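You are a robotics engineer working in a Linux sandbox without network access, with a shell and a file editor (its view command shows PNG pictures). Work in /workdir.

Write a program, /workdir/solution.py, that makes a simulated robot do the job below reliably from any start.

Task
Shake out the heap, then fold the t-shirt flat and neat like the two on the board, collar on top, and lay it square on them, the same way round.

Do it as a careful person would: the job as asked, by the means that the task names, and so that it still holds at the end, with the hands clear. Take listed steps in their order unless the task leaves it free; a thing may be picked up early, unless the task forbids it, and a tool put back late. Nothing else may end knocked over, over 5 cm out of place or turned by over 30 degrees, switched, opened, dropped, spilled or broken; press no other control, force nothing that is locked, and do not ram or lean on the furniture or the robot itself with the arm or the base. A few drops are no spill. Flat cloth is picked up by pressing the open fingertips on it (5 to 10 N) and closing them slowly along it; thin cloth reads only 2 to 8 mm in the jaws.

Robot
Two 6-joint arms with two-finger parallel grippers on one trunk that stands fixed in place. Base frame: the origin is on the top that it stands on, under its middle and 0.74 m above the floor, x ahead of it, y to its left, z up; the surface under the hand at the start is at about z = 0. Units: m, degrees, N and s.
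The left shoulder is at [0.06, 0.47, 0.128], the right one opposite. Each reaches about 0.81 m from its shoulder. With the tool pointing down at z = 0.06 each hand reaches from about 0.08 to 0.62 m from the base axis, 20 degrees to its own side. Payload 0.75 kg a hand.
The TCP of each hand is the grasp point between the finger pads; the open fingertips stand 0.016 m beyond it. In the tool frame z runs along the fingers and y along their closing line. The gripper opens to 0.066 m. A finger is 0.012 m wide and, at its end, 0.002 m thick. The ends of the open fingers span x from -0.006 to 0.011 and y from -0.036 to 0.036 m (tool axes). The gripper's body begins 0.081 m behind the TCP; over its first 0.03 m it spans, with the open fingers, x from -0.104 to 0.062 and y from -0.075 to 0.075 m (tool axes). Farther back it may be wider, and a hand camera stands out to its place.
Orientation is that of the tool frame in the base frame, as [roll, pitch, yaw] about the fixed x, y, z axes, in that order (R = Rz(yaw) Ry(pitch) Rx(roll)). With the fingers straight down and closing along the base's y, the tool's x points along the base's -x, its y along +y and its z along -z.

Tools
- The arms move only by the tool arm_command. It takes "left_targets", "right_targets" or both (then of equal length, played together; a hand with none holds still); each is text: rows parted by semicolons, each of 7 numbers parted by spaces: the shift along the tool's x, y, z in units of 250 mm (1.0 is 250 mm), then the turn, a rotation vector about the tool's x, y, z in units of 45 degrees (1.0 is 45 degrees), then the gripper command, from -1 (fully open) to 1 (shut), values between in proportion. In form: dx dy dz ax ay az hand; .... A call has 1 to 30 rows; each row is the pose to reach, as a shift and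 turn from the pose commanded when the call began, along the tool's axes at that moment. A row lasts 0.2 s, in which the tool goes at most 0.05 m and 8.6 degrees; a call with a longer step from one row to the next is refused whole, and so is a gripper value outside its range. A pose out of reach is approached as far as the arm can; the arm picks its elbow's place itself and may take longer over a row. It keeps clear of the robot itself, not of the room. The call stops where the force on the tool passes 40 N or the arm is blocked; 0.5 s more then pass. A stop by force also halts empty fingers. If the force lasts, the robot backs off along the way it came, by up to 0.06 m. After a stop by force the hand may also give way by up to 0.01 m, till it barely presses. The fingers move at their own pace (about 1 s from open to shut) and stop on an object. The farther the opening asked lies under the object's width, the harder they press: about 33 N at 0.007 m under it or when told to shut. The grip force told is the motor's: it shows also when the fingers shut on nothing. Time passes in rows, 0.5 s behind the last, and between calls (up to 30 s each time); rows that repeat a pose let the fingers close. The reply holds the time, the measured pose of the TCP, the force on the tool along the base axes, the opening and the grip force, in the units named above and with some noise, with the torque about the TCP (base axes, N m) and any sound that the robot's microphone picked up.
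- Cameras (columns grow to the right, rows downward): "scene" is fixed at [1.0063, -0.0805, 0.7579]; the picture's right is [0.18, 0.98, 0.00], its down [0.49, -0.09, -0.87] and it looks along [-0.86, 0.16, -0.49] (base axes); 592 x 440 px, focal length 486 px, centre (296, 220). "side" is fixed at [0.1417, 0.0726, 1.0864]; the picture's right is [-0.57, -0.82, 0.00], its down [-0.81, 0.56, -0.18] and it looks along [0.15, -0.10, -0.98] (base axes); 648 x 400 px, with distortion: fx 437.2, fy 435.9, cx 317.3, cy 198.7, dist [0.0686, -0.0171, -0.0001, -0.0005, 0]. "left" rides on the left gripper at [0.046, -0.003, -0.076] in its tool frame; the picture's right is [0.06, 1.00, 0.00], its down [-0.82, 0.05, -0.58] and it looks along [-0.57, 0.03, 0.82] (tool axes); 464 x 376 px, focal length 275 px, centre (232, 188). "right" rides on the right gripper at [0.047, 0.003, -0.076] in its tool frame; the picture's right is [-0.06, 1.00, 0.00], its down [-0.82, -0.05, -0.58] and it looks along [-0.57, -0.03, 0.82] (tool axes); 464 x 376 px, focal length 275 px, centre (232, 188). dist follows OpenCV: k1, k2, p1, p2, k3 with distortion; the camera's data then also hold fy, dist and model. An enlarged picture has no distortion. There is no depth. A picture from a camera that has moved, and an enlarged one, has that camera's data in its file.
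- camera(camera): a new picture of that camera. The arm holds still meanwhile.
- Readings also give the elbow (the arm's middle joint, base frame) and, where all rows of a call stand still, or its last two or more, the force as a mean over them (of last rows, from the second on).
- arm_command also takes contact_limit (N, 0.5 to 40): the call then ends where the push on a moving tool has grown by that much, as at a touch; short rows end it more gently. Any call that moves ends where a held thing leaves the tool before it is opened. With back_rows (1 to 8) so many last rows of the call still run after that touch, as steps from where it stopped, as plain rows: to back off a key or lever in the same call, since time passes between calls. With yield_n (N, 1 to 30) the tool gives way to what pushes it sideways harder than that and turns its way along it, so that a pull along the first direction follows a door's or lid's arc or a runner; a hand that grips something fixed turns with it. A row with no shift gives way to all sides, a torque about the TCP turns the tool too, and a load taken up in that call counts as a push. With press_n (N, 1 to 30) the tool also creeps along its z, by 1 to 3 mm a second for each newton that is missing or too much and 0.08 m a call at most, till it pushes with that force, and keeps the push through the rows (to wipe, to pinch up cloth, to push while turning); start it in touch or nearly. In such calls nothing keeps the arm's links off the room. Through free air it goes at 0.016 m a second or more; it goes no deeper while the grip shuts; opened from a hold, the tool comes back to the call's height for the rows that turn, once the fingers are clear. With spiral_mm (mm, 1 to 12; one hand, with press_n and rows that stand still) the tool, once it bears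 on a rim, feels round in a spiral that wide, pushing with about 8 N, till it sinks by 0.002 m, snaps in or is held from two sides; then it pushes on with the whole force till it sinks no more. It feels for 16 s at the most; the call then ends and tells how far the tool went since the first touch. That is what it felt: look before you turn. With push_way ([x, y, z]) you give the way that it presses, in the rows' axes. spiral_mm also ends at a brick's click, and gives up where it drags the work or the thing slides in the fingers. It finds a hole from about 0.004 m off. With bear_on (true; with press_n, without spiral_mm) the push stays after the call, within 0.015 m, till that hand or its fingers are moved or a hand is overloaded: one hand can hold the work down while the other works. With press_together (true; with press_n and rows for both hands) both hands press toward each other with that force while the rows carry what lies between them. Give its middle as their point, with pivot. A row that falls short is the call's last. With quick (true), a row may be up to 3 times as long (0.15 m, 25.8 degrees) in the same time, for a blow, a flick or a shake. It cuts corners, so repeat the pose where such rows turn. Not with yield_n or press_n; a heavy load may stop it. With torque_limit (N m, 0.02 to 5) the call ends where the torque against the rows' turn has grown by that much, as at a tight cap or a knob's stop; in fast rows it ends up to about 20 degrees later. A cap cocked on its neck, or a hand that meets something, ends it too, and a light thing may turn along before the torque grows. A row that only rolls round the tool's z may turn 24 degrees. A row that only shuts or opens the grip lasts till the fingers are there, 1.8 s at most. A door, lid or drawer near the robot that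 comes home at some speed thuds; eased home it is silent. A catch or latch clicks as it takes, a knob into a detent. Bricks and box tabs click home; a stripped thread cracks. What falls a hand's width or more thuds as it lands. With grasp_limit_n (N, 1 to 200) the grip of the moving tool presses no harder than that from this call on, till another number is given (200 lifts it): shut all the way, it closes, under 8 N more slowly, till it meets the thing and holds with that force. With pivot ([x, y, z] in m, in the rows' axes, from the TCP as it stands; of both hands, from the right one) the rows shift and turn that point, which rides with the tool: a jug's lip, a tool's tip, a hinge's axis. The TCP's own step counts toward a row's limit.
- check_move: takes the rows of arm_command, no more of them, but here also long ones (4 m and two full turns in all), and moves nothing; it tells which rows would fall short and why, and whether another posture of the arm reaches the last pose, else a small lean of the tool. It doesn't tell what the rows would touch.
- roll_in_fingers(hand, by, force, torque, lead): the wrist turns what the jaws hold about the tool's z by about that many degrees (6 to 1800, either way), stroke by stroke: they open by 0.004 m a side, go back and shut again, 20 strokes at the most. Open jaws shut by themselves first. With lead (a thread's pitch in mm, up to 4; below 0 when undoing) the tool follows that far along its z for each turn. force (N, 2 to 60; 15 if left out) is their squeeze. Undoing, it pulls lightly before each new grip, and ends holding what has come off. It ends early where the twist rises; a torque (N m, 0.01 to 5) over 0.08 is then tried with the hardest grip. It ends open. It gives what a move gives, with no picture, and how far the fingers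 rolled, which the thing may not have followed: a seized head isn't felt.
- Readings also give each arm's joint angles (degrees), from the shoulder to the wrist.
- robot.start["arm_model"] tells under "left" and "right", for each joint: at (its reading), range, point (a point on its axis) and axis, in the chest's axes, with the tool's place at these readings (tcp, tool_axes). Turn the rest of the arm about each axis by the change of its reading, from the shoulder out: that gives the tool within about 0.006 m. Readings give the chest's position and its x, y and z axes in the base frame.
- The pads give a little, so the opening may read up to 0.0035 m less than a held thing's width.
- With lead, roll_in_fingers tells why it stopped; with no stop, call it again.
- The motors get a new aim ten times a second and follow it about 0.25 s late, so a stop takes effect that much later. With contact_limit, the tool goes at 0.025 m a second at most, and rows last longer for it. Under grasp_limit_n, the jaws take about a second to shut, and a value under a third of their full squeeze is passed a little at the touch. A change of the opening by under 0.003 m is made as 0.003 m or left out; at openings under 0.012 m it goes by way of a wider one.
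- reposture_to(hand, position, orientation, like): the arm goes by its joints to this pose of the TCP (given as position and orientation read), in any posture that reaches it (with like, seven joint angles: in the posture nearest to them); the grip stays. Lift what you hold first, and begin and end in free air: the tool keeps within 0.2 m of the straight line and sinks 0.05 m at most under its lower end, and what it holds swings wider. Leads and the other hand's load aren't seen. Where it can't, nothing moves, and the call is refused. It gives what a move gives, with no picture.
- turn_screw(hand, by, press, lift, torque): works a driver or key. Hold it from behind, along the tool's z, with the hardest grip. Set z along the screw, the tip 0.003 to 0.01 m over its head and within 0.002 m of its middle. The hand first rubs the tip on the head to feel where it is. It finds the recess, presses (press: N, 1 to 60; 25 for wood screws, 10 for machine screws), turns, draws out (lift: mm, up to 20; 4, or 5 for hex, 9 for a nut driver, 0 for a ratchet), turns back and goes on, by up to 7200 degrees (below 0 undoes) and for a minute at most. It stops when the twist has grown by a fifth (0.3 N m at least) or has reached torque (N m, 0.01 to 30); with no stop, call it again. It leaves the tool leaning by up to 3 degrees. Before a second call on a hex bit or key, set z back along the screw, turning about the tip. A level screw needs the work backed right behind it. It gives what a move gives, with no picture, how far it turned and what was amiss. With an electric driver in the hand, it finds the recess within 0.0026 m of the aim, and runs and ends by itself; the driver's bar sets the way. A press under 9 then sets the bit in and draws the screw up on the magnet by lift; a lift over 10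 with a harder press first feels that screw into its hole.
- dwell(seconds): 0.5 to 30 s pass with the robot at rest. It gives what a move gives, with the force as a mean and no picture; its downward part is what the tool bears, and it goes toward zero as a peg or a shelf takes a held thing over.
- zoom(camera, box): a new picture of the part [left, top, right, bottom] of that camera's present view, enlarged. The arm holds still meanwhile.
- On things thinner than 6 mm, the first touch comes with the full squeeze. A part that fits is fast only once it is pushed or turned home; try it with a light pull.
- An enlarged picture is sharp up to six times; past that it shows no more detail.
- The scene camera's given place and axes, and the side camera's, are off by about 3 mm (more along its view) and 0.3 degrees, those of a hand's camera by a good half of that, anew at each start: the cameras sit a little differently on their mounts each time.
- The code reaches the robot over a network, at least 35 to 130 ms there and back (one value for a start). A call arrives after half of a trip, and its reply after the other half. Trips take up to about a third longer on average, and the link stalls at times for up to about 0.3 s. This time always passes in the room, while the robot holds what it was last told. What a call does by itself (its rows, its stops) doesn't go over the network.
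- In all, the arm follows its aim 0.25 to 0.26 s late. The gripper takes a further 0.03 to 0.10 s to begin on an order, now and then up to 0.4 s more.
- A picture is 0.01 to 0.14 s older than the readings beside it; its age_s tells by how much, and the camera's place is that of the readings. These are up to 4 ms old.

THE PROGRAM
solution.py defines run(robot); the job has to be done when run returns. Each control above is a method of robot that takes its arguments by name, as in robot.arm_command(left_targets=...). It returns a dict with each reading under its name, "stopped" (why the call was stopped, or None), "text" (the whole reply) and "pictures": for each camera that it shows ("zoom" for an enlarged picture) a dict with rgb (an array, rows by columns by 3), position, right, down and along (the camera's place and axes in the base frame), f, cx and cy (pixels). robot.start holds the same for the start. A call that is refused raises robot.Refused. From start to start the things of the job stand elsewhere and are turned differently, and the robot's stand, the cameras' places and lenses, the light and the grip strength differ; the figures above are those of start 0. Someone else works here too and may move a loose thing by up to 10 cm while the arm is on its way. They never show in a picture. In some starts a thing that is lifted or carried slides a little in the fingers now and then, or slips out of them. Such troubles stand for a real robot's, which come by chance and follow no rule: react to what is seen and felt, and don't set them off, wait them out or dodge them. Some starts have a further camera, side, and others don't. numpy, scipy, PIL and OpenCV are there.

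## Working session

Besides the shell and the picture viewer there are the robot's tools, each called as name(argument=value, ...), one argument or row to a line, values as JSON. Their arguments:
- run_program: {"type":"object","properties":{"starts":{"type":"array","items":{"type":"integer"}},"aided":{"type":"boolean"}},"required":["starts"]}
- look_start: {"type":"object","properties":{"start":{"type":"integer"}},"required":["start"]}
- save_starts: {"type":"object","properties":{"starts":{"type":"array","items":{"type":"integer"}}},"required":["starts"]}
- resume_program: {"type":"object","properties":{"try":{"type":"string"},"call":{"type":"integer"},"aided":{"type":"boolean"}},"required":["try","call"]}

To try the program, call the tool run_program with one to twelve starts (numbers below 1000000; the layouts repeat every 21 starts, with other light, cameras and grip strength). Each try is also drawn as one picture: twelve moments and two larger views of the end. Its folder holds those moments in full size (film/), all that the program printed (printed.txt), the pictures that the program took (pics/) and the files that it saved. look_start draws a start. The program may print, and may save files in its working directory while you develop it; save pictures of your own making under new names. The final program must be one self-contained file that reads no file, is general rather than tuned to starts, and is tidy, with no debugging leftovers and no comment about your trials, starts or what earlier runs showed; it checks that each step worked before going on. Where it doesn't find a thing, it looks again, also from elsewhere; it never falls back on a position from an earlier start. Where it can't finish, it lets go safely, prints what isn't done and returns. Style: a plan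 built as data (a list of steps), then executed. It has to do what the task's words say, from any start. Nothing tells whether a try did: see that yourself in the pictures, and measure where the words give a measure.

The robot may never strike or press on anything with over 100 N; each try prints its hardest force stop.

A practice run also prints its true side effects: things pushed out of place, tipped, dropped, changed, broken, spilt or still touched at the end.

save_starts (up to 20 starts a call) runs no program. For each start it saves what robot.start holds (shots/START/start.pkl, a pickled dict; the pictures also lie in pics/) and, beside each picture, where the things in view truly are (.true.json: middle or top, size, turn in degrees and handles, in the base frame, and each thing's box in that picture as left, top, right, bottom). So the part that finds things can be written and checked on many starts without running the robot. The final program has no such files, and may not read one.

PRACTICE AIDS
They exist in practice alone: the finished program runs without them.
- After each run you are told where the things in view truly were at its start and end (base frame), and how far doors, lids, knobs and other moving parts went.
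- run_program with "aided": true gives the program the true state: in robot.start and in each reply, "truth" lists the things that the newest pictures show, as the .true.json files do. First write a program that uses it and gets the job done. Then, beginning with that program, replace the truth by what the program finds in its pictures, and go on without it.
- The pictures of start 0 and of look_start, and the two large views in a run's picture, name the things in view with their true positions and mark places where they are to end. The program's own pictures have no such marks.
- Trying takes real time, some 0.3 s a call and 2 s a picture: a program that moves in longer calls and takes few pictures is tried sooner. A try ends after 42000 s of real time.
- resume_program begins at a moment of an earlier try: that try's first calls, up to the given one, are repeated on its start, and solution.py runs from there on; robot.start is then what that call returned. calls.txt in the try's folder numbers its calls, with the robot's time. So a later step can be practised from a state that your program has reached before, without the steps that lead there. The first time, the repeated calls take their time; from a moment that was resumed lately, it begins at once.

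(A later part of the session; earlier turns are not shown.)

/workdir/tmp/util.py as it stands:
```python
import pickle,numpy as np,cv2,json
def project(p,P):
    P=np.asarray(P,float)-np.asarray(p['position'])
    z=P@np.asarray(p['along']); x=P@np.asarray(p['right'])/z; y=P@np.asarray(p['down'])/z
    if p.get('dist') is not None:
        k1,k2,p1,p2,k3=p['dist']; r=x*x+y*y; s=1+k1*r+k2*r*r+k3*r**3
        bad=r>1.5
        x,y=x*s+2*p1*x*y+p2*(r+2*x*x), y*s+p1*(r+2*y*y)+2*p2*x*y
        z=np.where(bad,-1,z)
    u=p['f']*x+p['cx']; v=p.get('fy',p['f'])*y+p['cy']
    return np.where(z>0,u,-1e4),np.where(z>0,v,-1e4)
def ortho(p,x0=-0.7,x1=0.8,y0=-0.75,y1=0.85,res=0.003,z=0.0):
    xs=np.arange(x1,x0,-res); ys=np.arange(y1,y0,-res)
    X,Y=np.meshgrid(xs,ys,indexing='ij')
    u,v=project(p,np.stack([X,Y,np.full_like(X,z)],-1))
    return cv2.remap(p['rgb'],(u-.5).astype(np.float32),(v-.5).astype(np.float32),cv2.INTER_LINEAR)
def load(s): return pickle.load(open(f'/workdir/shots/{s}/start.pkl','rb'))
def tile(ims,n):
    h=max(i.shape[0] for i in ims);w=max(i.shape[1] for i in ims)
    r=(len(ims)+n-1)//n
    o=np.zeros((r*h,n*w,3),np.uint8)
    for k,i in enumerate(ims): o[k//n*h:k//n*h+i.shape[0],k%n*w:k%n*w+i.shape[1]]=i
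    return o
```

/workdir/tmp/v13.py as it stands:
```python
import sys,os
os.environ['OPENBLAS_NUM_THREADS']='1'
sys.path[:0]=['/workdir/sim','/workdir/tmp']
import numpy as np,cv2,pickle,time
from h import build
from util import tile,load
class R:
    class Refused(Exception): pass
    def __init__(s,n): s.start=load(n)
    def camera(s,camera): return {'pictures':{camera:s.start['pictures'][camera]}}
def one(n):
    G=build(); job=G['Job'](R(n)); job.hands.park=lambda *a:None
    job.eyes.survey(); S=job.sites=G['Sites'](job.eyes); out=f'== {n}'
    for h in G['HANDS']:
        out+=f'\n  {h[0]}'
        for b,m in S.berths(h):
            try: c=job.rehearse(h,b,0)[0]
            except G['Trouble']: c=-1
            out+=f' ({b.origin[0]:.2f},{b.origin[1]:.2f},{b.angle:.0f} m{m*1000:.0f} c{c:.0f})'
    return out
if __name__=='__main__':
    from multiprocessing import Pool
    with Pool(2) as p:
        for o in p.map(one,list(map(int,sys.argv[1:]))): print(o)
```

```bash
cd /workdir; cat sim/h.py sim/fake.py; cat dev/e3.py
```

```text
"""stand-in harness: python h.py FIRST LAST state start:seed ... [K=V ...]"""
import sys,os,time,traceback,pickle
os.environ['OPENBLAS_NUM_THREADS']='1'
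sys.path[:0]=['/workdir/sim','/workdir/tmp']
import numpy as np,cv2
cv2.setNumThreads(1)
from fake import Fake
from util import tile
def build(over={}):
    G={}
    for f in sorted(os.listdir('/workdir/src')):
        if f.endswith('.py'): exec(compile(open('/workdir/src/'+f).read(),f,'exec'),G)
    G.update(over); return G
def play(start,seed,state,first,last,over={},cl={},film=False,strict=False):
    G=build(over); par=dict(bend=.008,comp=.12); par.update(cl)
    r=Fake(start,seed,None,film=film,**par); job=G['Job'](r); ims=[]; log=[]
    def snap(tag,c=(.15,.08),w=.8):
        a=r.top(c,w,over.get('PX',200)).copy(); cv2.putText(a,f'{start}:{seed} {tag} {r.t:.0f}',(2,11),0,.38,(255,255,0),1); ims.append(a)
    if not strict:
        req=G['require']
        def soft(c,m):
            if not c and sys._getframe(1).f_code.co_name.startswith('fold'): log.append('!'+m)
            else: req(c,m)
        G['require']=soft
    co=G['cheapest_of']
    def co2(plan,choices,*m):
        why=[]
        def p2(*c):
            try: o=plan(*c); why.append(round(float(o[0]),1)); return o
            except G['Trouble'] as e: why.append(str(e)[:22]); raise
        try: return co(p2,choices,*m)
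        finally:
            if over.get('WHY') : log.append(why)
    G['cheapest_of']=co2
    ch=G['Hands'].cheapest
    def ch2(self,options):
        try: return ch(self,options)
        except G['Trouble']:
            if over.get('WHY'): log.append({h:(p[0,:3].round(2).tolist(),round(float(G['clearance'](h,p,self.arms.room).max()),3),round(float(abs(p[:,5]).min()))) for h,(p,c) in options.items()})
            raise
    G['Hands'].cheapest=ch2
    lay=G['Job'].lay
    def lay2(self,*a): lay(self,*a); snap('lay')
    si=G['Shirt'].__init__
    def si2(self,*a):
        si(self,*a)
        if ims:
            im=ims[-1]; n=im.shape[0]; P=lambda p:(np.array([.08-p[:,1],.15-p[:,0]]).T*n/.8+n/2).astype('i4')
            for sg in(-1,1): cv2.polylines(im,[P(self.place(G[k]*(sg,1))) for k in('BODY','SLEEVE')],False,(0,255,0) if self.is_open() else (0,160,255),1)
            cv2.putText(im,f'{self.shown:.2f} {self.lacking:.2f} {self.covered:.2f} {self.stray:.2f}',(2,n-4-(12 if a[1] is not None else 0)),0,.38,(255,255,0),1)
    G['Shirt'].__init__=si2
    G['Job'].lay=lay2
    tr=G['Job'].trail
    def tr2(self,*a): tr(self,*a); snap('trail')
    G['Job'].trail=tr2
    ok=True
    try:
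        job.survey(); log.clear(); log.append((job.berth.origin.round(2).tolist(),int(job.berth.angle))) if over.get('WHY') else 0
        if state is not None:
            state(r.c,job)
            for i in range(30): r.c.step()
            if first>1: job.view=job.eyes.look(); job.unseen=job.view.cloth&False; job.folded=False; job.shirt=G['Shirt'](job.view,None,job.unseen)
        if last>=7:
            if over.get('TRUEPILE',1): job.note_pile(G['Frame'](r.pile[:2]-r.A['left']['off'][:2],r.pyaw+90))
            else: job.find_pile(); log.append(f"pile err {np.round((job.pile.origin-r.pile[:2]+r.A['left']['off'][:2])*1000)} {G['wrap'](job.pile.angle-r.pyaw-90):.1f}")
        t0=r.t
        for i in range(first,last+1):
            name,fn,_=G['PLAN'][i]
            if i!=6: fn(job)
            if i==6: continue
            if i==7: snap('end',r.pile[:2],.45); log.append(str(r.score()))
            elif i>2: snap(name[:14])
            if i in(4,5): log.append(f'size {job.size.round(3)}')
    except G['Trouble'] as e:
        ok=False; log.append('TROUBLE '+str(e)+' @'+'/'.join(f'{f.name}:{f.lineno}' for f in traceback.extract_tb(e.__traceback__)[1:])); snap('trouble')
    return dict(ok=ok,log=log,ims=ims,r=r,job=job,G=G)
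def parse(av):
    over={};cl={};jobs=[]
    for a in av:
        if '=' in a:
            k,v=a.split('='); (cl if k in('bend','mu','mug','th','shear','comp','slip','side','ghost') else over)[k]=eval(v)
        else: jobs.append(tuple(map(int,a.split(':'))))
    return over,cl,jobs
def one(a):
    (start,seed),first,last,mode,over,cl=a; t0=time.time(); rg=np.random.RandomState(seed)
    def flat(c,job):
        ang=[125,-55,35,215][seed%4]+rg.uniform(-8,8); c.flat([(.19,.16),(.19,.16),(.22,.2),(.16,.15)][seed%4],ang,up=bool(seed//4%2))
    try: o=play(start,seed,flat if mode=='flat' else None,first,last,over,cl,film=over.get('FILM',0))
    except Exception: return f'{start}:{seed} CRASH '+traceback.format_exc(),[],[]
    r=o['r']; return f"{start}:{seed} t={r.t:.0f} awake={r.awake:.0f} calls={r.calls} wall={time.time()-t0:.0f} {o['log']} {r.notes[:5]}",o['ims'],[a for t,a in r.film or []]
if __name__=='__main__':
    from multiprocessing import Pool
    first,last,mode=int(sys.argv[1]),int(sys.argv[2]),sys.argv[3]; over,cl,jobs=parse(sys.argv[4:])
    with Pool(2) as p: res=p.map(one,[(j,first,last,mode,over,cl) for j in jobs],1)
    n=max(max(len(x[1]) for x in res),1); ims=[]
    for t,a,f in res: print(t); ims+=a+[np.zeros((1,1,3),'u1')]*(n-len(a))
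    if n<=3: n*=2
    cv2.imwrite('/workdir/tmp/'+over.get('OUT','o')+'.png',tile(ims,n)[...,::-1])
    if res[0][2]: cv2.imwrite('/workdir/tmp/f.png',tile(res[0][2][:63],9)[...,::-1])
import numpy as np, cv2, pickle, json, glob, os, time
from scipy.spatial.transform import Rotation as Rot
from cloth import Cloth, raster, v4
SH = {'left': np.array([0.06, 0.47, 0.128]), 'right': np.array([0.06, -0.47, 0.128])}
I3 = np.eye(3)
def rz(a): a = np.radians(a); return np.array([[np.cos(a), -np.sin(a), 0], [np.sin(a), np.cos(a), 0], [0, 0, 1]])
def ik(h, p, R):
    w = p - 0.2 * R[:, 2] - SH[h]; r = np.hypot(w[0], w[1]); d = np.hypot(r, w[2]); az = np.degrees(np.arctan2(w[1], w[0]))
    if d > 0.604: return 'the arm is stretched'
    if d < 0.08 or r < 0.03: return "the arm can't take that pose from this posture"
    b = np.arctan2(r, w[2]); a1 = b - np.arccos((0.3058 ** 2 + d * d - 0.09) / (2 * 0.3058 * d)); a2 = b + np.arccos((0.09 + d * d - 0.3058 ** 2) / (0.6 * d))
    q2 = np.degrees(a1) - 11.22; q4 = np.degrees(a2) - q2
    F = rz(az) @ Rot.from_euler('y', a2).as_matrix(); M = F.T @ R
    q5 = np.degrees(np.arctan2(M[1, 2], M[0, 2])); q6 = np.degrees(np.arccos(np.clip(M[2, 2], -1, 1)))
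    if abs(q5) > 90 and q6 < 60: q5 = (q5 + 360) % 360 - 180; q6 = -q6
    if abs(q6) < 1: q5 = 0
    N = (rz(q5) @ Rot.from_euler('y', q6, degrees=True).as_matrix()).T @ M; q7 = np.degrees(np.arctan2(N[1, 0], N[0, 0]))
    q = np.array([az, q2, q4, q5, q6, q7])
    for i, (lo, hi) in enumerate(((-175, 175), (-104, 70), (2, 178), (-175, 175), (-105, 126), (-175, 175))):
        if not lo <= q[i] <= hi: return f'joint {i + 1} at its end'
    return q, SH[h] + rz(az) @ np.array([np.sin(a1), 0, np.cos(a1)]) * 0.3058, w + SH[h]
def segd(P, a, b):
    t = np.clip((P - a) @ (b - a) / ((b - a) @ (b - a)), 0, 1); return np.linalg.norm(P - a - t[:, None] * (b - a), axis=1)
def balls(h, p, R, k, op):
    L = [(0, s * op / 2, .01, .008) for s in (-1, 1)] + [(0, s * (op / 4 + .025), -.04, .02) for s in (-1, 1)] + [(0, s * .048, -.1, .028) for s in (-1, 1)] + [(-.075, 0, -.1, .03), (.04, 0, -.095, .023), (0, 0, -.15, .04), (0, 0, -.2, .035)]
    L = np.array(L); P = p + L[:, :3] @ R.T
    return np.vstack([P, np.linspace(k[2], k[1], 7)[1:], np.linspace(k[1], SH[h], 6)[1:4]]), np.r_[L[:, 3], [.03] * 9]
def selfhit(h, P, r):
    if (segd(P, np.array([0, 0, .08]), np.array([-.16, 0, .58])) - r < .03).any(): return True
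    if (segd(P, np.array([0, 0, -.1]), np.array([0, 0, .04])) - r < .055).any(): return True
    if (np.linalg.norm(P - [-.135, -.02, .67], axis=1) - r < .08).any(): return True
    for S in SH.values():
        Q = P[:10] - S * [1, 1, 0]; d = np.hypot(Q[:, 0], Q[:, 1])
        if ((d - r[:10] < .11) & (Q[:, 2] - r[:10] < .03)).any() or ((d - r[:10] < .06) & (Q[:, 2] - r[:10] < .11)).any(): return True
    return False
CUBE = np.array([[x, y, z] for x in (-1, 1) for y in (-1, 1) for z in (-1, 1)], float)
CT = np.array([[0, 1, 3], [0, 3, 2], [4, 6, 7], [4, 7, 5], [0, 4, 5], [0, 5, 1], [2, 3, 7], [2, 7, 6], [0, 2, 6], [0, 6, 4], [1, 5, 7], [1, 7, 3]])
def rod(a, b, r):
    a = np.array(a, float); b = np.array(b, float); z = b - a; L = np.linalg.norm(z); z = z / L; x = np.cross(z, [.01, 1, .02]); x /= np.linalg.norm(x)
    return (a + b) / 2, np.stack([x, np.cross(z, x), z], 1), (r, r, L / 2)
def grid(c, R, h, n):
    g = np.linspace(-1, 1, n + 1); P = np.array([[x * h[0], y * h[1], 0] for x in g for y in g]) @ R.T + c
    T = [t for i in range(n) for j in range(n) for k in [i * (n + 1) + j] for t in ([k, k + n + 1, k + 1], [k + 1, k + n + 1, k + n + 2])]
    return P, np.array(T)
PRINT = np.zeros((440, 540), np.uint8); cv2.putText(PRINT, 'JUNIOR', (195, 135), 0, 1.4, 255, 6); cv2.putText(PRINT, '7', (238, 215), 0, 3.2, 255, 13)
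cv2.ellipse(PRINT, (270, 0), (60, 52), 0, 0, 180, 60, 12)
class Fake:
    class Refused(Exception): pass
    def __init__(s, start, seed=0, state=None, side=True, slip=0.0, film=False, double=False, ghost=0, **kw):
        s.ghost = ghost
        s.rng = r = np.random.RandomState(seed * 7919 + start); S = pickle.load(open(f'/workdir/shots/{start}/start.pkl', 'rb')); s.S = S
        s.par = dict(bend=r.uniform(.012, .03), mu=r.uniform(.45, .8), mug=r.uniform(.4, .7), th=.003); s.par.update(kw)
        s.c = Cloth(0.018, double, **s.par); th = {}
        for f in glob.glob(f'/workdir/shots/{start}/pics/*.true.json'):
            for t in json.load(open(f))['things']: th[t['name']] = t
        t = th['shirt tub']; s.tub = np.array(t['centre']), rz(t['yaw']); s.pyaw = r.uniform(-72, -32); s.pile = np.array([r.uniform(-.33, -.21), r.uniform(.145, .235), 0]); Rp = s.Rp = rz(s.pyaw)
        s.table = (np.array([.06, .06, 0]) * .7 + np.array([-1, 1, 0]) * .0, rz(45), (.378, .76))
        s.solid = [(s.table[0] - [0, 0, .02], s.table[1], (.378, .76, .02), 0, (150, 152, 152)), (np.array([0, 0, -.84]), I3, (3, 3, .1), 0, None),
                   (rz(45) @ [.75, -.3, -.5], rz(45), (.29, .35, .25), 0, (205, 195, 172)),
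                   (s.pile + [0, 0, .005], Rp, (.12, .145, .005), 0, (70, 68, 70)), (s.pile + [0, 0, .03], Rp, (.0975, .112, .01), .01, 'pile'),
                   (np.array([0, 0, .04]), I3, (0, 0, .04), .04, (110, 110, 112)), (*rod([0, 0, .08], [-.16, 0, .58], .002), .016, (60, 62, 80)), (np.array([-.135, -.02, .67]), I3, (.04, .05, .04), 0, (40, 42, 50))]
        for h in SH: s.solid += [(SH[h] * [1, 1, 0] + [0, 0, .01], I3, (.085, .085, .01), 0, (45, 45, 45)), (SH[h] * [1, 1, 0] + [0, 0, .06], I3, (0, 0, .04), .05, (45, 45, 45)), (SH[h] * [1, 1, 0] + [-.14, 0, .04], I3, (.06, .045, .04), 0, (45, 45, 45))]
        for ax, hh in ((0, (.003, .1175, .045)), (1, (.155, .003, .045))):
            for sg in (-1, 1): s.solid.append((s.tub[0] + s.tub[1][:, ax] * sg * (.155, .1175)[ax], s.tub[1], hh, .004, (195, 195, 188)))
        s.solid.append((s.tub[0] - [0, 0, .043], s.tub[1], (.155, .1175, .002), 0, (178, 178, 172)))
        s.fixed = [b[:4] for b in s.solid[:-5]] + [(s.tub[0] - [0, 0, .05], s.tub[1], (.135, .0975, .075), .02)]
        s.fixed[0] = (s.table[0] - [0, 0, .03], s.table[1], (.36, .74, .001), .029); s.fixed[4] = (s.pile + [0, 0, .01], Rp, (.0875, .102, .02), .02); s.c.boxes(s.fixed)
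        s.cast = r.uniform(.85, 1.15, 3) * r.uniform(.85, 1.2); s.cams = {k: v for k, v in S['pictures'].items() if k == 'scene' or (k == 'side' and side)}
        s.camerr = {k: (r.normal(0, .002, 3), Rot.from_rotvec(r.normal(0, np.radians(.2 if k in s.cams else 1.8), 3)).as_matrix()) for k in ('scene', 'side', 'left', 'right')}
        s.t = 0; s.awake = 0; s.calls = 0; s.notes = []; s.A = {}; s.slip = slip; s.film = [] if film else None; s.delay = r.uniform(.04, .13); s.hand_cam = {}
        for h in SH:
            p = np.array(S[h + '_position']); R = Rot.from_euler('xyz', S[h + '_orientation'], degrees=True).as_matrix(); c = S['pictures'][h]
            s.hand_cam[h] = R.T @ (c['position'] - p), R.T @ np.stack([c['right'], c['down'], c['along']], 1)
            s.A[h] = a = dict(cp=p.copy(), cR=R.copy(), p=p.copy(), R=R.copy(), op=.066, want=.066, q=[], off=r.normal(0, .0025, 3), sag=r.normal(0, .002, 3) - [0, 0, .006], att={}, held=False, F=np.zeros(3), layers=0, k=ik(h, p, R)); a['p'] = p + a['sag']
        if state is None:
            X = np.load(r.choice(sorted(glob.glob('/workdir/sim/heaps%s/*.npy' % ('' if double else '1'))))); c = th['junior t-shirt']['centre']; X = X @ rz(r.uniform(0, 360)).T; X[:, :2] += np.array(c[:2]) - [0, .01] - (X.max(0) + X.min(0))[:2] / 2; s.c.X[:, :3] = X
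        elif callable(state): state(s.c)
        else: s.c.X[:, :3] = state
        for i in range(40): s.c.step()
        s.c.still = 99; s.cpu = time.process_time()
        s.start = s.reply(None, list(s.cams) + list(SH)); s.start['arm_model'] = S['arm_model']; s.cpu = time.process_time()
    def warn(s, m):
        if not s.notes or s.notes[-1][1] != m: s.notes.append((round(s.t, 1), m))
    def floor(s, P):
        q = (P - s.pile) @ s.Rp
        if abs(q[0]) < .105 and abs(q[1]) < .12: return .05
        if abs(q[0]) < .12 and abs(q[1]) < .145: return .01
        q = (P - s.table[0]) @ s.table[1]
        return 0.0 if abs(q[0]) < .378 else -.2
    def tips(s, a, p=None): return [(a['p'] + a['off'] if p is None else p) + a['R'] @ [.002, sg * (a['op'] / 2 + .001), .016] for sg in (-1, 1)]
    def span(s):
        a, b = s.A['left'], s.A['right']
        if not (a['held'] and b['held']): return 0
        i, j = list(a['att']), list(b['att']); c = s.c
        g = np.linalg.norm(c.uv[i][:, None] - c.uv[j][None], axis=2) + (c.lay[i][:, None] * c.lay[j][None] < 0) * .03
        return (np.linalg.norm(c.X[i, :3][:, None] - c.X[j, :3][None], axis=2) - g * 1.02).max()
    def tick(s):
        c = s.c; ai = []; at = []; near = False; over = max(0, s.span()); bx = []
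        for h, a in s.A.items():
            a['q'].append((a['cp'].copy(), a['cR'])); p, R = a['q'][0]; a['q'] = a['q'][-7:]; p = p + a['sag']; a['F'] = np.zeros(3)
            if over > 0:
                o = s.A['left' if h == 'right' else 'right']; d = o['p'] - a['p']; d /= np.linalg.norm(d); a['F'] += d * over * 1500; p = p + d * over * 1.5
                if over * 1500 > 35: s.warn('overstretch')
            old = a['p']; a['p'] = old + (p - old) * .17; a['R'] = a['R'] @ Rot.from_rotvec(Rot.from_matrix(a['R'].T @ R).as_rotvec() * .17).as_matrix() if np.abs(a['R'] - R).max() > 1e-4 else R
            pen = max(s.floor(t) + .003 - t[2] for t in s.tips(a))
            if pen > 0: a['p'][2] += pen; a['F'][2] += pen / .17 * 900
            a['touch'] = pen > -.001; d = np.clip(a['want'] - a['op'], -.0014, .0014); a['op'] += d; P = a['p'] + a['off']; Q = (c.X[:, :3] - P) @ a['R']; att = a['att']; gap = max(a['op'], .006) / 2
            if d > 0 and a['held']: a['held'] = False; att.clear()
            if a['held'] and s.slip and P[2] > .1 and s.rng.rand() < s.slip * .02: a['held'] = False; att.clear(); s.warn('SLIP ' + h)
< truncated lines 209-271 >
... quick and press_n: raise s.Refused('quick with press')
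        for h, v in rows.items():
            for a, b in zip([(s.A[h]['cp'], s.A[h]['cR'])] + v, v):
                if np.linalg.norm(a[0] - b[0]) > .0501 * k or np.degrees(Rot.from_matrix(a[1].T @ b[1]).magnitude()) > 8.61 * k: raise s.Refused('step too long')
        creep = {h: np.zeros(3) for h in rows}; way = {h: s.A[h]['cR'] @ (push_way if push_way is not None else [0, 0, 1]) for h in rows}; F0 = {h: s.A[h]['F'].copy() for h in rows}; held = {h: s.A[h]['held'] for h in rows}
        for i in range(n):
            bad = s.clear({h: rows[h][i][:2] if h in rows else (a['cp'], a['cR']) for h, a in s.A.items()})
            if bad: s.warn(f'SHORT {bad} row {i}/{n} {rows[bad[0]][i][0].round(2) if bad[0] in rows else 0} {rows[bad[0]][i][1][:,2].round(2) if bad[0] in rows else 0}'); break
            p0 = {h: (s.A[h]['cp'] - creep[h], s.A[h]['cR']) for h in rows}; L = max(np.linalg.norm(rows[h][i][0] - p0[h][0]) for h in rows); m = 10
            if contact_limit: m = max(10, int(L / .025 / .02))
            for h in rows:
                a = s.A[h]; k1 = ik(h, *rows[h][i][:2]); k0 = ik(h, *p0[h]); a['want'] = .033 * (1 - rows[h][i][2]); held[h] &= a['want'] < .001
                if not isinstance(k0, str):
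                    dq = np.abs(k1[0] - k0[0]).max()
                    if dq > 45: s.warn(f'JOINT JUMP {h} {np.round(k0[0])} {np.round(k1[0])}')
                if L < 1e-5 and all(np.abs(rows[g][i][1] - p0[g][1]).max() < 1e-4 for g in rows): m = max(m, int(abs(a['want'] - a['op']) / .0014) + 4 * (abs(a['want'] - a['op']) > .002))
            rv = {h: Rot.from_matrix(p0[h][1].T @ rows[h][i][1]).as_rotvec() for h in rows}
            for j in range(1, m + 1):
                for h in rows:
                    a = s.A[h]
                    if press_n: creep[h] += way[h] * .02 * (np.clip((press_n + a['F'] @ way[h]) * .002, -.02, .02) if a['touch'] else .016) * (np.linalg.norm(creep[h]) < .08)
                    a['cp'] = p0[h][0] + (rows[h][i][0] - p0[h][0]) * j / m + creep[h]; a['cR'] = p0[h][1] @ Rot.from_rotvec(rv[h] * j / m).as_matrix() if rv[h].any() else p0[h][1]
                s.tick()
                for h in rows:
                    a = s.A[h]
                    if np.linalg.norm(a['F']) > 40: stop = 'force'; s.warn('FORCE STOP ' + h)
                    if contact_limit and np.linalg.norm(a['F'] - F0[h]) > contact_limit: stop = 'contact'
                    if held[h] and not a['held']: stop = 'the held thing left the tool'
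                if stop: break
            s.room()
            if s.film is not None and s.c.still < 12 and int(s.t / .8) > int((s.t - m * .02) / .8): s.shot()
            if stop: break
        if stop or press_n:
            for h in rows: s.A[h]['cp'] = s.A[h]['p'] - (s.A[h]['sag'] if not s.A[h]['touch'] else 0)
        s.idle(.5); return s.reply(stop)
    def dwell(s, seconds): s.enter(); s.idle(seconds); return s.reply(None)
    def camera(s, camera):
        if camera not in s.cams and camera not in SH: raise s.Refused('no such camera')
        s.enter(); s.idle(.06); return s.reply(None, [camera])
    def zoom(s, camera, box):
        s.enter(); s.idle(.06); r = s.reply(None); r['pictures'] = {'zoom': s.picture(camera, box)}; s.cpu = time.process_time(); return r
    def reply(s, stop, cams=()):
        r = dict(stopped=stop, text='', time_s=round(s.t, 2), pictures={k: s.picture(k) for k in cams})
        for h, a in s.A.items():
            r[h + '_position'] = np.round(a['p'], 4).tolist(); r[h + '_orientation'] = np.round(Rot.from_matrix(a['R']).as_euler('xyz', degrees=True), 1).tolist(); r[h + '_contact_force'] = np.round(a['F'] + s.rng.normal(0, 2, 3), 1).tolist()
            r[h + '_opening'] = round(max(a['op'], (.001 + .0004 * a['layers']) * a['held']), 4); r[h + '_grip_force'] = 10. * (a['op'] < .001); r[h + '_elbow'] = a['k'][1].tolist(); r[h + '_joint angles'] = np.round(a['k'][0]).tolist()
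        s.cpu = time.process_time(); return r
    def shot(s):
        p = np.array([.95, -.05, .8]); al = np.array([.1, .08, .2]) - p; al /= np.linalg.norm(al); ri = np.cross(al, [0, 0, 1]); ri /= np.linalg.norm(ri)
        a = s.render(p, np.stack([ri, np.cross(al, ri), al], 1), 260, 120, 110, 240, 220); cv2.putText(a, '%.1f' % s.t, (2, 12), 0, .4, (255, 255, 0), 1); s.film.append((s.t, a))
    def picture(s, k, box=None):
        if k in SH:
            a = s.A[k]; p = a['p'] + a['R'] @ s.hand_cam[k][0]; M = a['R'] @ s.hand_cam[k][1]; c = s.S['pictures'][k]; off = a['off']
        else: c = s.cams[k]; p = np.array(c['position']); M = np.stack([c['right'], c['down'], c['along']], 1); off = 0
        H, W = c['rgb'].shape[:2]; f, cx, cy = c['f'], c['cx'], c['cy']
        if box is not None:
            if box[0] < 0 or box[1] < 0 or box[2] > W or box[3] > H: raise s.Refused('box')
            z = min(W / (box[2] - box[0]), H / (box[3] - box[1])); f *= z; cx = W / 2 + (cx - (box[0] + box[2]) / 2) * z; cy = H / 2 + (cy - (box[1] + box[3]) / 2) * z
        e = s.camerr[k]; im = s.render(p + e[0] + off, e[1] @ M, f, cx, cy, W, H)
        im = np.clip(cv2.GaussianBlur(im, (0, 0), .6) * s.cast + s.rng.normal(0, 2, im.shape), 0, 255).astype('u1')
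        return dict(rgb=im, position=p, right=M[:, 0], down=M[:, 1], along=M[:, 2], f=f, cx=cx, cy=cy, age_s=.05)
    def render(s, p, M, f, cx, cy, W, H, arms=True):
        c = s.c; V = [c.X[:, :3]]; T = [c.T]; C = [np.tile([135., 52, 66], (len(c.T), 1))]; n = c.n
        def add(P, t, col):
            nonlocal n
            V.append(P); T.append(t + n); C.append(np.tile(np.array(col, float), (len(t), 1))); n += len(P)
        box = lambda b, col: add(b[0] + (CUBE * b[2]) @ b[1].T, CT, col)
        add(*grid(s.table[0], s.table[1], s.table[2], 14), s.solid[0][4])
        for b in s.solid[2:]:
            if b[4] == 'pile':
                add(*grid(s.pile + [0, 0, .0102], s.Rp, (.114, .139), 1), (70, 68, 70)); box((b[0], b[1], np.array(b[2]) + [.005, .004, .0095]), (135, 52, 66)); k0 = sum(map(len, T)); add(*grid(s.pile + [0, 0, .05], s.Rp, (.1025, .116), 6), (135, 52, 66)); k1 = sum(map(len, T))
            else: box((b[0], b[1], np.array(b[2]) + b[3] * .9), (165, 140, 95) if b[4] == (70, 68, 70) else b[4])
        for h, a in s.A.items() if arms else ():
            P = a['p'] + a['off']; R = a['R']
            for b in (rod(SH[h], a['k'][1], .022), rod(a['k'][1], a['k'][2], .025), rod(a['k'][2], P - R[:, 2] * .11, .03), (P + R @ [0, 0, -.1], R, (.025, .07, .018)), (P + R @ [-.07, 0, -.1], R, (.03, .022, .018)), (P + R @ [.05, 0, -.1], R, (.012, .02, .018))): box(b, (42, 42, 42))
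            for sg in (-1, 1): box(rod(P + R @ [0, sg * (a['op'] / 2 + .004), .014], P + R @ [0, sg * (a['op'] / 2 + .025), -.08], .007), (50, 50, 48))
        V = np.vstack(V); T = np.ascontiguousarray(np.vstack(T), 'i4'); C = np.vstack(C); Q = (V - p) @ M; z = np.where(Q[:, 2] > .01, 1 / np.maximum(Q[:, 2], .01), -1)
        Z = np.zeros(W * H, 'f4'); ID = -np.ones(W * H, 'i4'); BA = np.zeros((W * H, 4), 'f4'); raster(v4(np.stack([Q[:, 0] * z * f + cx, Q[:, 1] * z * f + cy, z], 1)), T, len(T), Z, ID, BA, W, H)
        N = np.cross(V[T[:, 1]] - V[T[:, 0]], V[T[:, 2]] - V[T[:, 0]]); N /= np.linalg.norm(N, axis=1)[:, None] + 1e-12; face = ((p - V[T[:, 0]]) * N).sum(1) > 0
        sh = .62 + .38 * abs(N @ [.3, .2, .93]); im = np.vstack([C * sh[:, None], [38, 38, 40]]).astype('f4')[ID]
        i = np.where((ID >= 0) & (ID < len(c.T)))[0]; t = ID[i]; uv = (c.uv[c.T[t]] * BA[i, :3, None]).sum(1); i2 = np.where((ID >= k0) & (ID < k1))[0]; t2 = ID[i2]
        uv2 = ((V[T[t2]] * BA[i2, :3, None]).sum(1) - s.pile) @ s.Rp[:, :2] + [0, .324]
        for i, t, uv, ok in ((i, t, uv, (c.tside[t] == 0) & face[t]), (i2, t2, uv2, True)):
            v = PRINT[np.clip((.44 - uv[:, 1]) * 1000, 0, 439).astype(int), np.clip(uv[:, 0] * 1000 + 270, 0, 539).astype(int)] * ok
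            im[i] = np.where(v[:, None] > 128, 215 * sh[t][:, None], im[i] * np.where(v > 30, .85, 1)[:, None])
        D = np.where(Z > 0, 1 / np.maximum(Z, 1e-3), 5).reshape(H, W).astype('f4'); ao = np.clip((D - cv2.GaussianBlur(D, (0, 0), max(1, .006 * f))) * 45, 0, .25)
        return (im.reshape(H, W, 3) * (1 - ao[..., None])).astype('u1')
    def top(s, c=(.1, .08), w=.9, n=300, arms=False):
        return s.render(np.array([c[0], c[1], 4.]), np.array([[0, -1, 0], [-1, 0, 0], [0, 0, -1.]]), 4 * n / w, n / 2, n / 2, n, n, arms)
    def score(s):
        c = s.c; q = (c.X[:, :3] - s.pile) @ s.Rp; lo, hi = q.min(0), q.max(0); body = np.percentile(q[:, :2], [4, 96], axis=0); nk = q[c.key[4]]
        col = np.where((c.uv[:, 1] > .36) & (abs(c.uv[:, 0]) < .08))[0]; hem = np.where((c.uv[:, 1] < .08) & (abs(c.uv[:, 0]) < .08))[0]; ch = (abs(c.uv[:, 0]) < .06) & (abs(c.uv[:, 1] - .32) < .05)
        edges = np.array([lo[0] + .1075, hi[0] - .1075, lo[1] + .122, hi[1] - .122]); up = q[col, 2].mean() > q[hem, 2].mean() and np.cross(q[c.T[:, 1]] - q[c.T[:, 0]], q[c.T[:, 2]] - q[c.T[:, 0]])[ch[c.T[:, 0]] & (c.tside == 0), 2].mean() > 0
        m = np.zeros((300, 300), 'u1')
        for t in (q[c.T][..., :2] * 500 + 150).astype('i4'): cv2.fillConvexPoly(m, t, 1)
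        fill = m.sum() / 250000 / np.prod((hi - lo)[:2] + .002); size = (hi - lo)[:2]
        ok = abs(edges).max() < .025 and abs(size - [.215, .244]).max() < .025 and up and abs(nk[0] - (lo[0] + hi[0]) / 2) < .025 and nk[1] > .06 and fill > .84 and hi[2] < .1
        return dict(ok=bool(ok), edges=np.round(edges * 1000).astype(int).tolist(), size=np.round(size, 3).tolist(), neck=np.round(nk[:2], 3).tolist(), up=bool(up), fill=round(fill, 2), top=round(float(hi[2]), 3))
def run(robot):
    b = Bot(robot)
    key = round(float(robot.start['pictures']['scene']['position'][0]), 3), round(float(robot.start['pictures']['scene']['position'][1]), 3)
    V = VARIANTS[key]; say('variant', V)
    T = b.T(); c = np.array(T['centre']); other = {'left': 'right', 'right': 'left'}
    PARK = {'left': [0.3, 0.5, 0.3], 'right': [0.25, -0.45, 0.3]}
    def pinch(h, P, cdir=None, g0=-1):
        P = np.array([P[0], P[1], 0.024]); t = min_tilt(h, P + [0, 0, 0.1]); roll = 0
        if t == 0 and cdir is not None:
            roll = (azim(h, P) + 90 - np.degrees(np.arctan2(cdir[1], cdir[0])) + 90) % 180 - 90
        b.play([{h: (P + [0, 0, 0.13], t, roll, g0), 'speed': 2.5}, {h: (P + [0, 0, 0.02], t), 'speed': 1}, {h: (P, t), 'n': 1}], 'pinch-down')
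        R = b.R[h]
        b.rows({h: [(P, R, g0)] * 4 + [(P, R, g) for g in np.linspace(g0, 1, 5)[1:]] + [(P, R, 1)] * 2}, 'pinch', press_n=7, push_way=[float(x) for x in R.T @ [0, 0, -1]])
        b.p[h] = b.pos(h) - [0, 0, 0.003]
        b.cam(h)
    def hang(h, H, extra=None):
        p = b.p[h]
        w = [{h: (p + [0, 0, 0.15], None, None)}, {h: (p * 0.4 + np.array(H) * 0.6 + [0, 0, 0.05], 70, 0), 'speed': 1.7}, {h: (H, 105, 0), 'speed': 1.7}]
        if extra: w[0].update(extra[0]); w[1].update(extra[1])
        b.play(w, 'lift')
        H = np.array(H); w = []
        for i in range(3): w += [{h: (H - [0, 0, 0.14], 100), 'speed': 3.1}, {h: (H, 105), 'speed': 3.1}]
        b.play(w + [{h: (H,), 'n': 2}], 'shake')
        T = b.look(); K = np.array(T['own_corners'] + [T['neck']])
        say('HANG dist', np.round(np.linalg.norm(K - b.pos(h), axis=1), 3), 'z', K[:, 2])
        return K
    def rope(h, K, A, B, zend):
        L = b.pos(h)[2] - K[:, 2].min() + 0.02; A = np.array(A); B = np.array(B)
        b.play([{h: ([*A, min(L + 0.01, 0.66)], 90)}, {h: ([*B, zend], 45)}], 'rope')
        T = b.look(); return np.array(T['own_corners'] + [T['neck']])
    def airgrab(h, P):
        P = np.array(P); P[2] = max(P[2], 0.085); a = np.radians(azim(h, P)); d = np.array([np.cos(a), np.sin(a), 0])
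        b.play([{h: (P - d * 0.12 + [0, 0, 0.02], 80, 0, -1), 'speed': 2.5}], 'air-pre')
        b.cam(h)
        b.play([{h: (P + d * 0.015 + [0, 0, 0.005], 80), 'n': 3}, {h: (None,), 'n': 1}, {h: (None, None, None, 1), 'n': 6}], 'air-grab')
        b.cam(h); b.look()
    def letgo(h):
        a = np.radians(azim(h, b.p[h])); d = np.array([np.cos(a), np.sin(a), 0])
        return [{h: (None, None, None, -1), 'n': 4}, {h: (b.p[h] - d * 0.1 + [0, 0, 0.04 if b.p[h][2] < 0.5 else 0], None), 'speed': 2}]
    def spread_lay(D):
        y0 = 0.08; z = 0.52
        b.play([{'left': ([0.3, y0 + D * 0.4, z], 75, 0), 'right': ([0.3, y0 - D * 0.4, z], 75, 0), 'speed': 1.5}, {'left': ([0.3, y0 + D / 2, z], 75), 'right': ([0.3, y0 - D / 2, z], 75)}], 'spread')
        b.look(); w = []
        W = lambda x, z, t: {'left': ([x, y0 + D / 2, z], t), 'right': ([x, y0 - D / 2, z], t)}
        for i in range(2): w += [dict(W(0.3, z - 0.13, 75), speed=3), dict(W(0.3, z, 75), speed=3)]
        b.play(w + [dict(W(0.3, z, 75), n=2)], 'shake2'); b.look()
        b.play([W(0.45, 0.46, 75), W(0.36, 0.3, 60), W(0.1, 0.05, 40)], 'lay'); b.look()
        l, r = letgo('left'), letgo('right')
        b.play([{**l[0], **r[0]}, {'left': (b.p['left'] + [0, 0.02, 0.15],), 'right': (b.p['right'] + [0, -0.02, 0.15],), 'speed': 2}, {'left': (PARK['left'], 0), 'right': (PARK['right'], 0), 'speed': 3}], 'release')
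        b.look(); b.zoom('side', [0.25, 0.08, 0], 0.3); b.zoom('scene', [0.25, 0.08, 0], 0.3)
    # heap
    if V['heap'] == 'top':
        P = np.array([c[0], c[1] - 0.005, V['z']])
        b.play([{'right': (P * [1, 1, 0] + [0, 0, 0.24], 0, 0), 'speed': 2.5}, {'right': (P, 0)}, {'right': (None, None, None, 1), 'n': 7}], 'heap')
        b.cam('right')
    else:
        K = np.array(T['own_corners']); k = K[V['k']]; d = unit(c[:2] - k[:2])
        b.play([{'right': ([k[0], k[1], 0.26], 0, 0), 'speed': 2.5}], 'over')
        pinch('right', k[:2] + d * 0.015, [-d[1], d[0]])
    HR, HL = [0.24, 0.0, 0.70], [0.24, 0.02, 0.70]
    K = hang('right', HR)
    for h in ('left', 'right'):
        o = other[h]
        if V['mode'] == 'table':
            if h == 'left': K = rope(o, K, [0.27, 0.06], [0.15, -0.22], 0.2)
            else: K = rope(o, K, [0.2, -0.06], [0.25, 0.3], 0.25)
            i = np.argmax(np.linalg.norm(K - b.pos(o), axis=1)); d = unit((b.pos(o) - K[i])[:2]); say('tip', i)
            L = np.linalg.norm(K[i] - b.pos(o))
            pinch(h, K[i][:2] + d * 0.02, [-d[1], d[0]] if V['across'] else d)
        else:
            i = np.argmin(K[:, 2]); L = np.linalg.norm(K[i] - b.pos(o))
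            if V['mode'] == 'pair' and h == 'right':
                j = np.argmin(np.linalg.norm(K[:4] - b.pos(o), axis=1)); i = j ^ 1; L = np.linalg.norm(K[i] - b.pos(o)) + 0.02
            elif V['mode'] == 'pair':
                i = min(V['pair'], key=lambda i: K[i, 2])
            say('tip', i, L)
            airgrab(h, K[i] + [0, 0, 0.025])
        if h == 'left':
            b.play(letgo('right'), 'letgo')
            K = hang('left', HL, [{'right': (b.p['right'] + [0, -0.1, 0],)}, {'right': ([0.2, -0.3, 0.3], 60, 0)}])
    spread_lay(min(L - 0.03, 0.58))
    print('done', V, b.T()['lies_open'])
```

```bash
cd /workdir/sim; time python h.py 1 3 heap 5:3 19:5 12:8 18:7 HEAP_TOP=0.035 ghost=2 PX=180 WHY=1 2>&1 | cut -c1-1500; cat ../tmp/v14.py
```

```text
5:3 t=71 awake=61 calls=47 wall=12 [([0.15, 0.07], -63), [-0.0, -0.7], ['no corner trails', -0.8, 'no corner trails', -0.7, -0.3, 'no corner trails', 'no corner trails'], {'left': ([-0.11, 0.3, 0.07], 0.005, 44), 'right': ([0.1, 0.3, 0.0], -1.0, 1)}, ['no corner trails', -1.0, -0.6, 'there is no room for t', 'no corner trails'], {'left': ([-0.03, 0.16, 0.03], 0.006, 108), 'right': ([0.15, 0.33, 0.0], -1.0, 1)}, ['there is no room for t', 'no corner trails', 'no corner trails', 'no corner trails', -0.8, 'no corner trails', 'no corner trails', 'no corner trails'], {'left': ([0.02, 0.25, 0.03], 0.047, 87), 'right': ([0.31, 0.25, 0.0], -1.0, 4)}, ['no corner trails', 'no corner trails', 'no corner trails', 'there is no room for t', -0.2, 'no corner trails', -0.2, 'no corner trails', 'no corner trails', 'no corner trails', -0.8, -0.6, -0.3, -0.4], [14.1, 'the arms would cross', 7.3, 41.9], 'TROUBLE a move was refused: quick with press @fold_first_side:204/pinch:66/move:176/send:193'] []
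19:5 t=40 awake=36 calls=27 wall=8 [([0.15, 0.06], -63), [-0.1, -0.6], [-1.1, 'no corner trails', -0.7, -0.7, -0.8, 'no corner trails'], ['no corner trails', -0.9, 'no corner trails', 'no corner trails', -0.6, 'no corner trails'], {'left': ([-0.14, -0.03, 0.03], 0.003, 69), 'right': ([0.0, 0.07, 0.0], -0.008, 3)}, {'right': ([0.12, -0.14, 0.03], 0.022, 44), 'left': ([-0.16, 0.07, 0.0], -0.01, 4)}, ['no corner trails', 'no corner trails', 'no corner trails', 'there is no room for t', 'no corner trails', 'no corner trails', -0.1, 'no corner trails', 'no corner trails', 'no corner trails', -0.1, 'there is no room for t', 'no corner trails', 'no corner trails'], 'TROUBLE a move fell short @spread:176/regrip:136/pinch:61/move:176/send:203'] [(36.3, 'JOINT JUMP left [-123.   15.  114.  -84.  -29.   51.] [-124.   17.  107.   72.   35. -107.]'), (39.6, 'SHORT (\'left\', "the arm would meet the robot\'s body") row 1/11 [-0.14 -0.02  0.09] [-0.06 -0.16 -0.98]')]
12:8 t=52 awake=47 calls=33 wall=10 [([0.16, 0.07], -51), [-0.1, -0.6], ['no corner trails', -0.7, 'no corner trails', -0.9, 'no corner trails', -0.6, 'no corner trails'], ['no corner trails', -1.3, -0.9, -0.5, 'no corner trails'], ['no corner trails', 'no corner trails', 'no corner trails', -0.8, 'no corner trails', -0.7, 'no corner trails', 'no corner trails', 'no corner trails', 'no corner trails', -0.5, 'no corner trails', -0.4, 'no corner trails'], ['no corner trails', 'no corner trails', -0.3, 'no corner trails', 'no corner trails', 'no corner trails', 'no corner trails', 'no corner trails', 'no corner trails', -0.7, 'no corner trails', 'no corner trails', 'no corner trails', -0.2], 'TROUBLE a move fell short @spread:176/regrip:136/pinch:61/move:176/send:203'] [(51.3, 'SHORT (\'left\', "the arm would meet the robot\'s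 body") row 2/10 [-0.16 -0.    0.19] [ 0.  0. -1.]')]
18:7 t=98 awake=80 calls=59 wall=15 [([0.16, 0.06], -54), [-0.1, -0.6], ['no corner trails', -0.9, 'no corner trails', -0.7, 'no corner trails'], ['no corner trails', -1.0, -1.0, -1.1, -0.5, 'no corner trails'], ['no corner trails', -0.8, 'no corner trails', 'no corner trails', 'no corner trails', 'no corner trails', -0.4, 'no corner trails', -0.6, 'no corner trails', 'no corner trails', 'no corner trails', 'no corner trails', -0.2], ['the arms would cross', 39.3, 'the arms would cross', 28.6], '!the shirt does not lie open', ['the arms would cross', 16.0], '!the shirt does not lie open'] [(40.0, 'HIT body on surface left'), (41.2, 'JOINT JUMP left [-108.   10.  163. -150.   63.   50.] [-120.    6.  164.   10.  -55. -130.]'), (48.9, 'JOINT JUMP left [-108.  -14.  159.   49.  -36. -168.] [-99. -13. 150.  89. -42. 156.]'), (49.1, 'JOINT JUMP left [-99. -13. 150.  89. -42. 156.] [-103.  -13.  138.  -58.   44.  -64.]'), (78.0, 'JOINT JUMP left [-91. -12. 114.  13.  50. -60.] [-106.   -6.  118.   54.   45. -109.]')]
from v13 import *
def one(n):
    G=build(); job=G['Job'](R(n)); job.hands.park=lambda *a:None
    job.survey(); S=job.sites; im=np.dstack([job.eyes.table*110+40]*3).astype('u1').copy()
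    P=lambda p: tuple(int(v) for v in ((np.asarray(p)-G['ORIGIN'])/G['CELL'])[::-1])
    def poly(f,pts,col,closed=True): cv2.polylines(im,[np.array([P(f.place(p)) for p in pts])],closed,col,2)
    for w,col in ((.3,(255,0,0)),(.36,(255,160,0)),(.5,(255,255,0))):
        f=S.landing(w); poly(f,[(-w/2,.36),(-w/2,0),(w/2,0),(w/2,.36)],col,False)
    for h,L,col in (('right',.33,(0,255,0)),('left',.48,(0,200,255)),('right',.48,(0,120,0))):
        f=S.lane(h,L); poly(f,[(0,0),(0,L)],col); cv2.circle(im,P(f.origin),6,col,-1)
    poly(job.berth,[(.1,-.22),(.1,.22),(-.168,.2),(-.265,.135),(-.168,.05),(-.168,-.22)],(255,0,255))
    for h in G['HANDS']: cv2.circle(im,P(G['SHOULDER'][h][:2]),44,(0,0,0),1)
    im=im[::-1,::-1][:380].copy(); cv2.putText(im,str(n),(3,20),0,.7,(255,255,255),1); return cv2.resize(im,None,fx=.8,fy=.8)
if __name__=='__main__':
    from multiprocessing import Pool
    with Pool(2) as p: cv2.imwrite('/workdir/tmp/o.png',tile(p.map(one,list(map(int,sys.argv[1:]))),4)[...,::-1])
real	0m27.882s
user	0m44.832s
sys	0m0.507s
```

View /workdir/tmp/o.png

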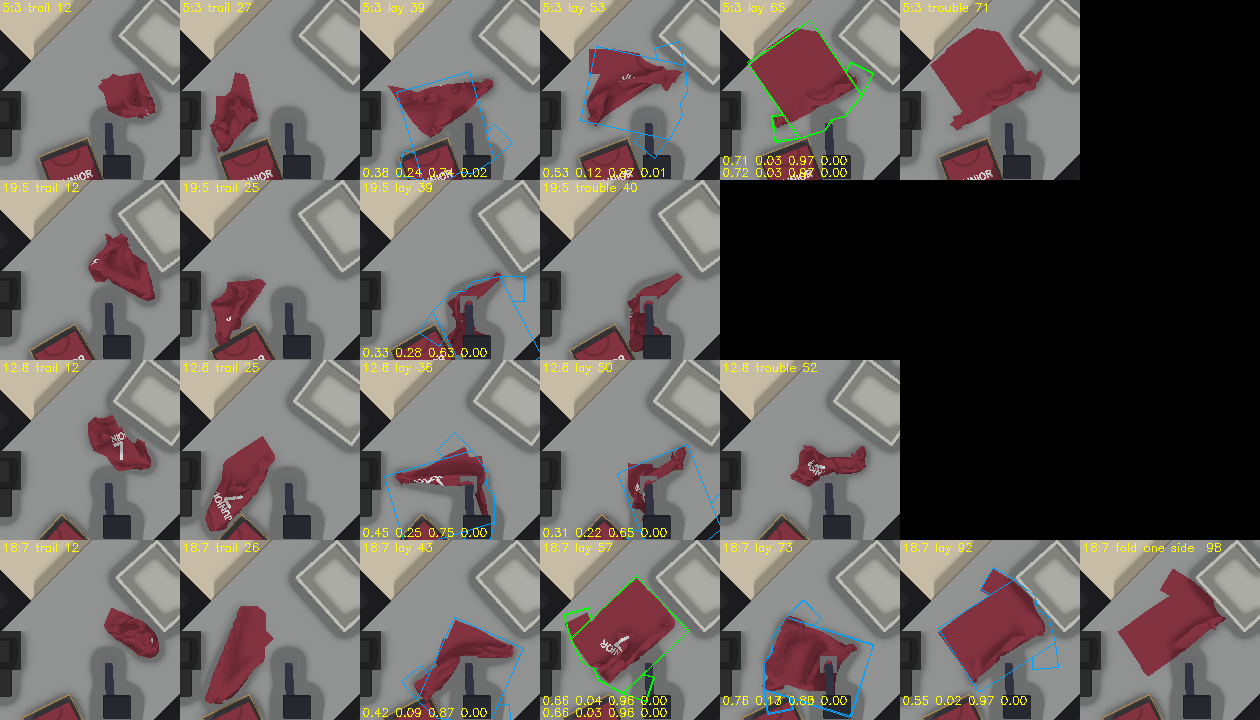

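```bash
cd /workdir/tmp; OPENBLAS_NUM_THREADS=1 sed -i "s#/workdir/tmp/o.png#/workdir/tmp/m.png#" v14.py; OPENBLAS_NUM_THREADS=1 python v14.py 0 1 2 7 5 12 18 19 && echo ok
```

```text
ok
```

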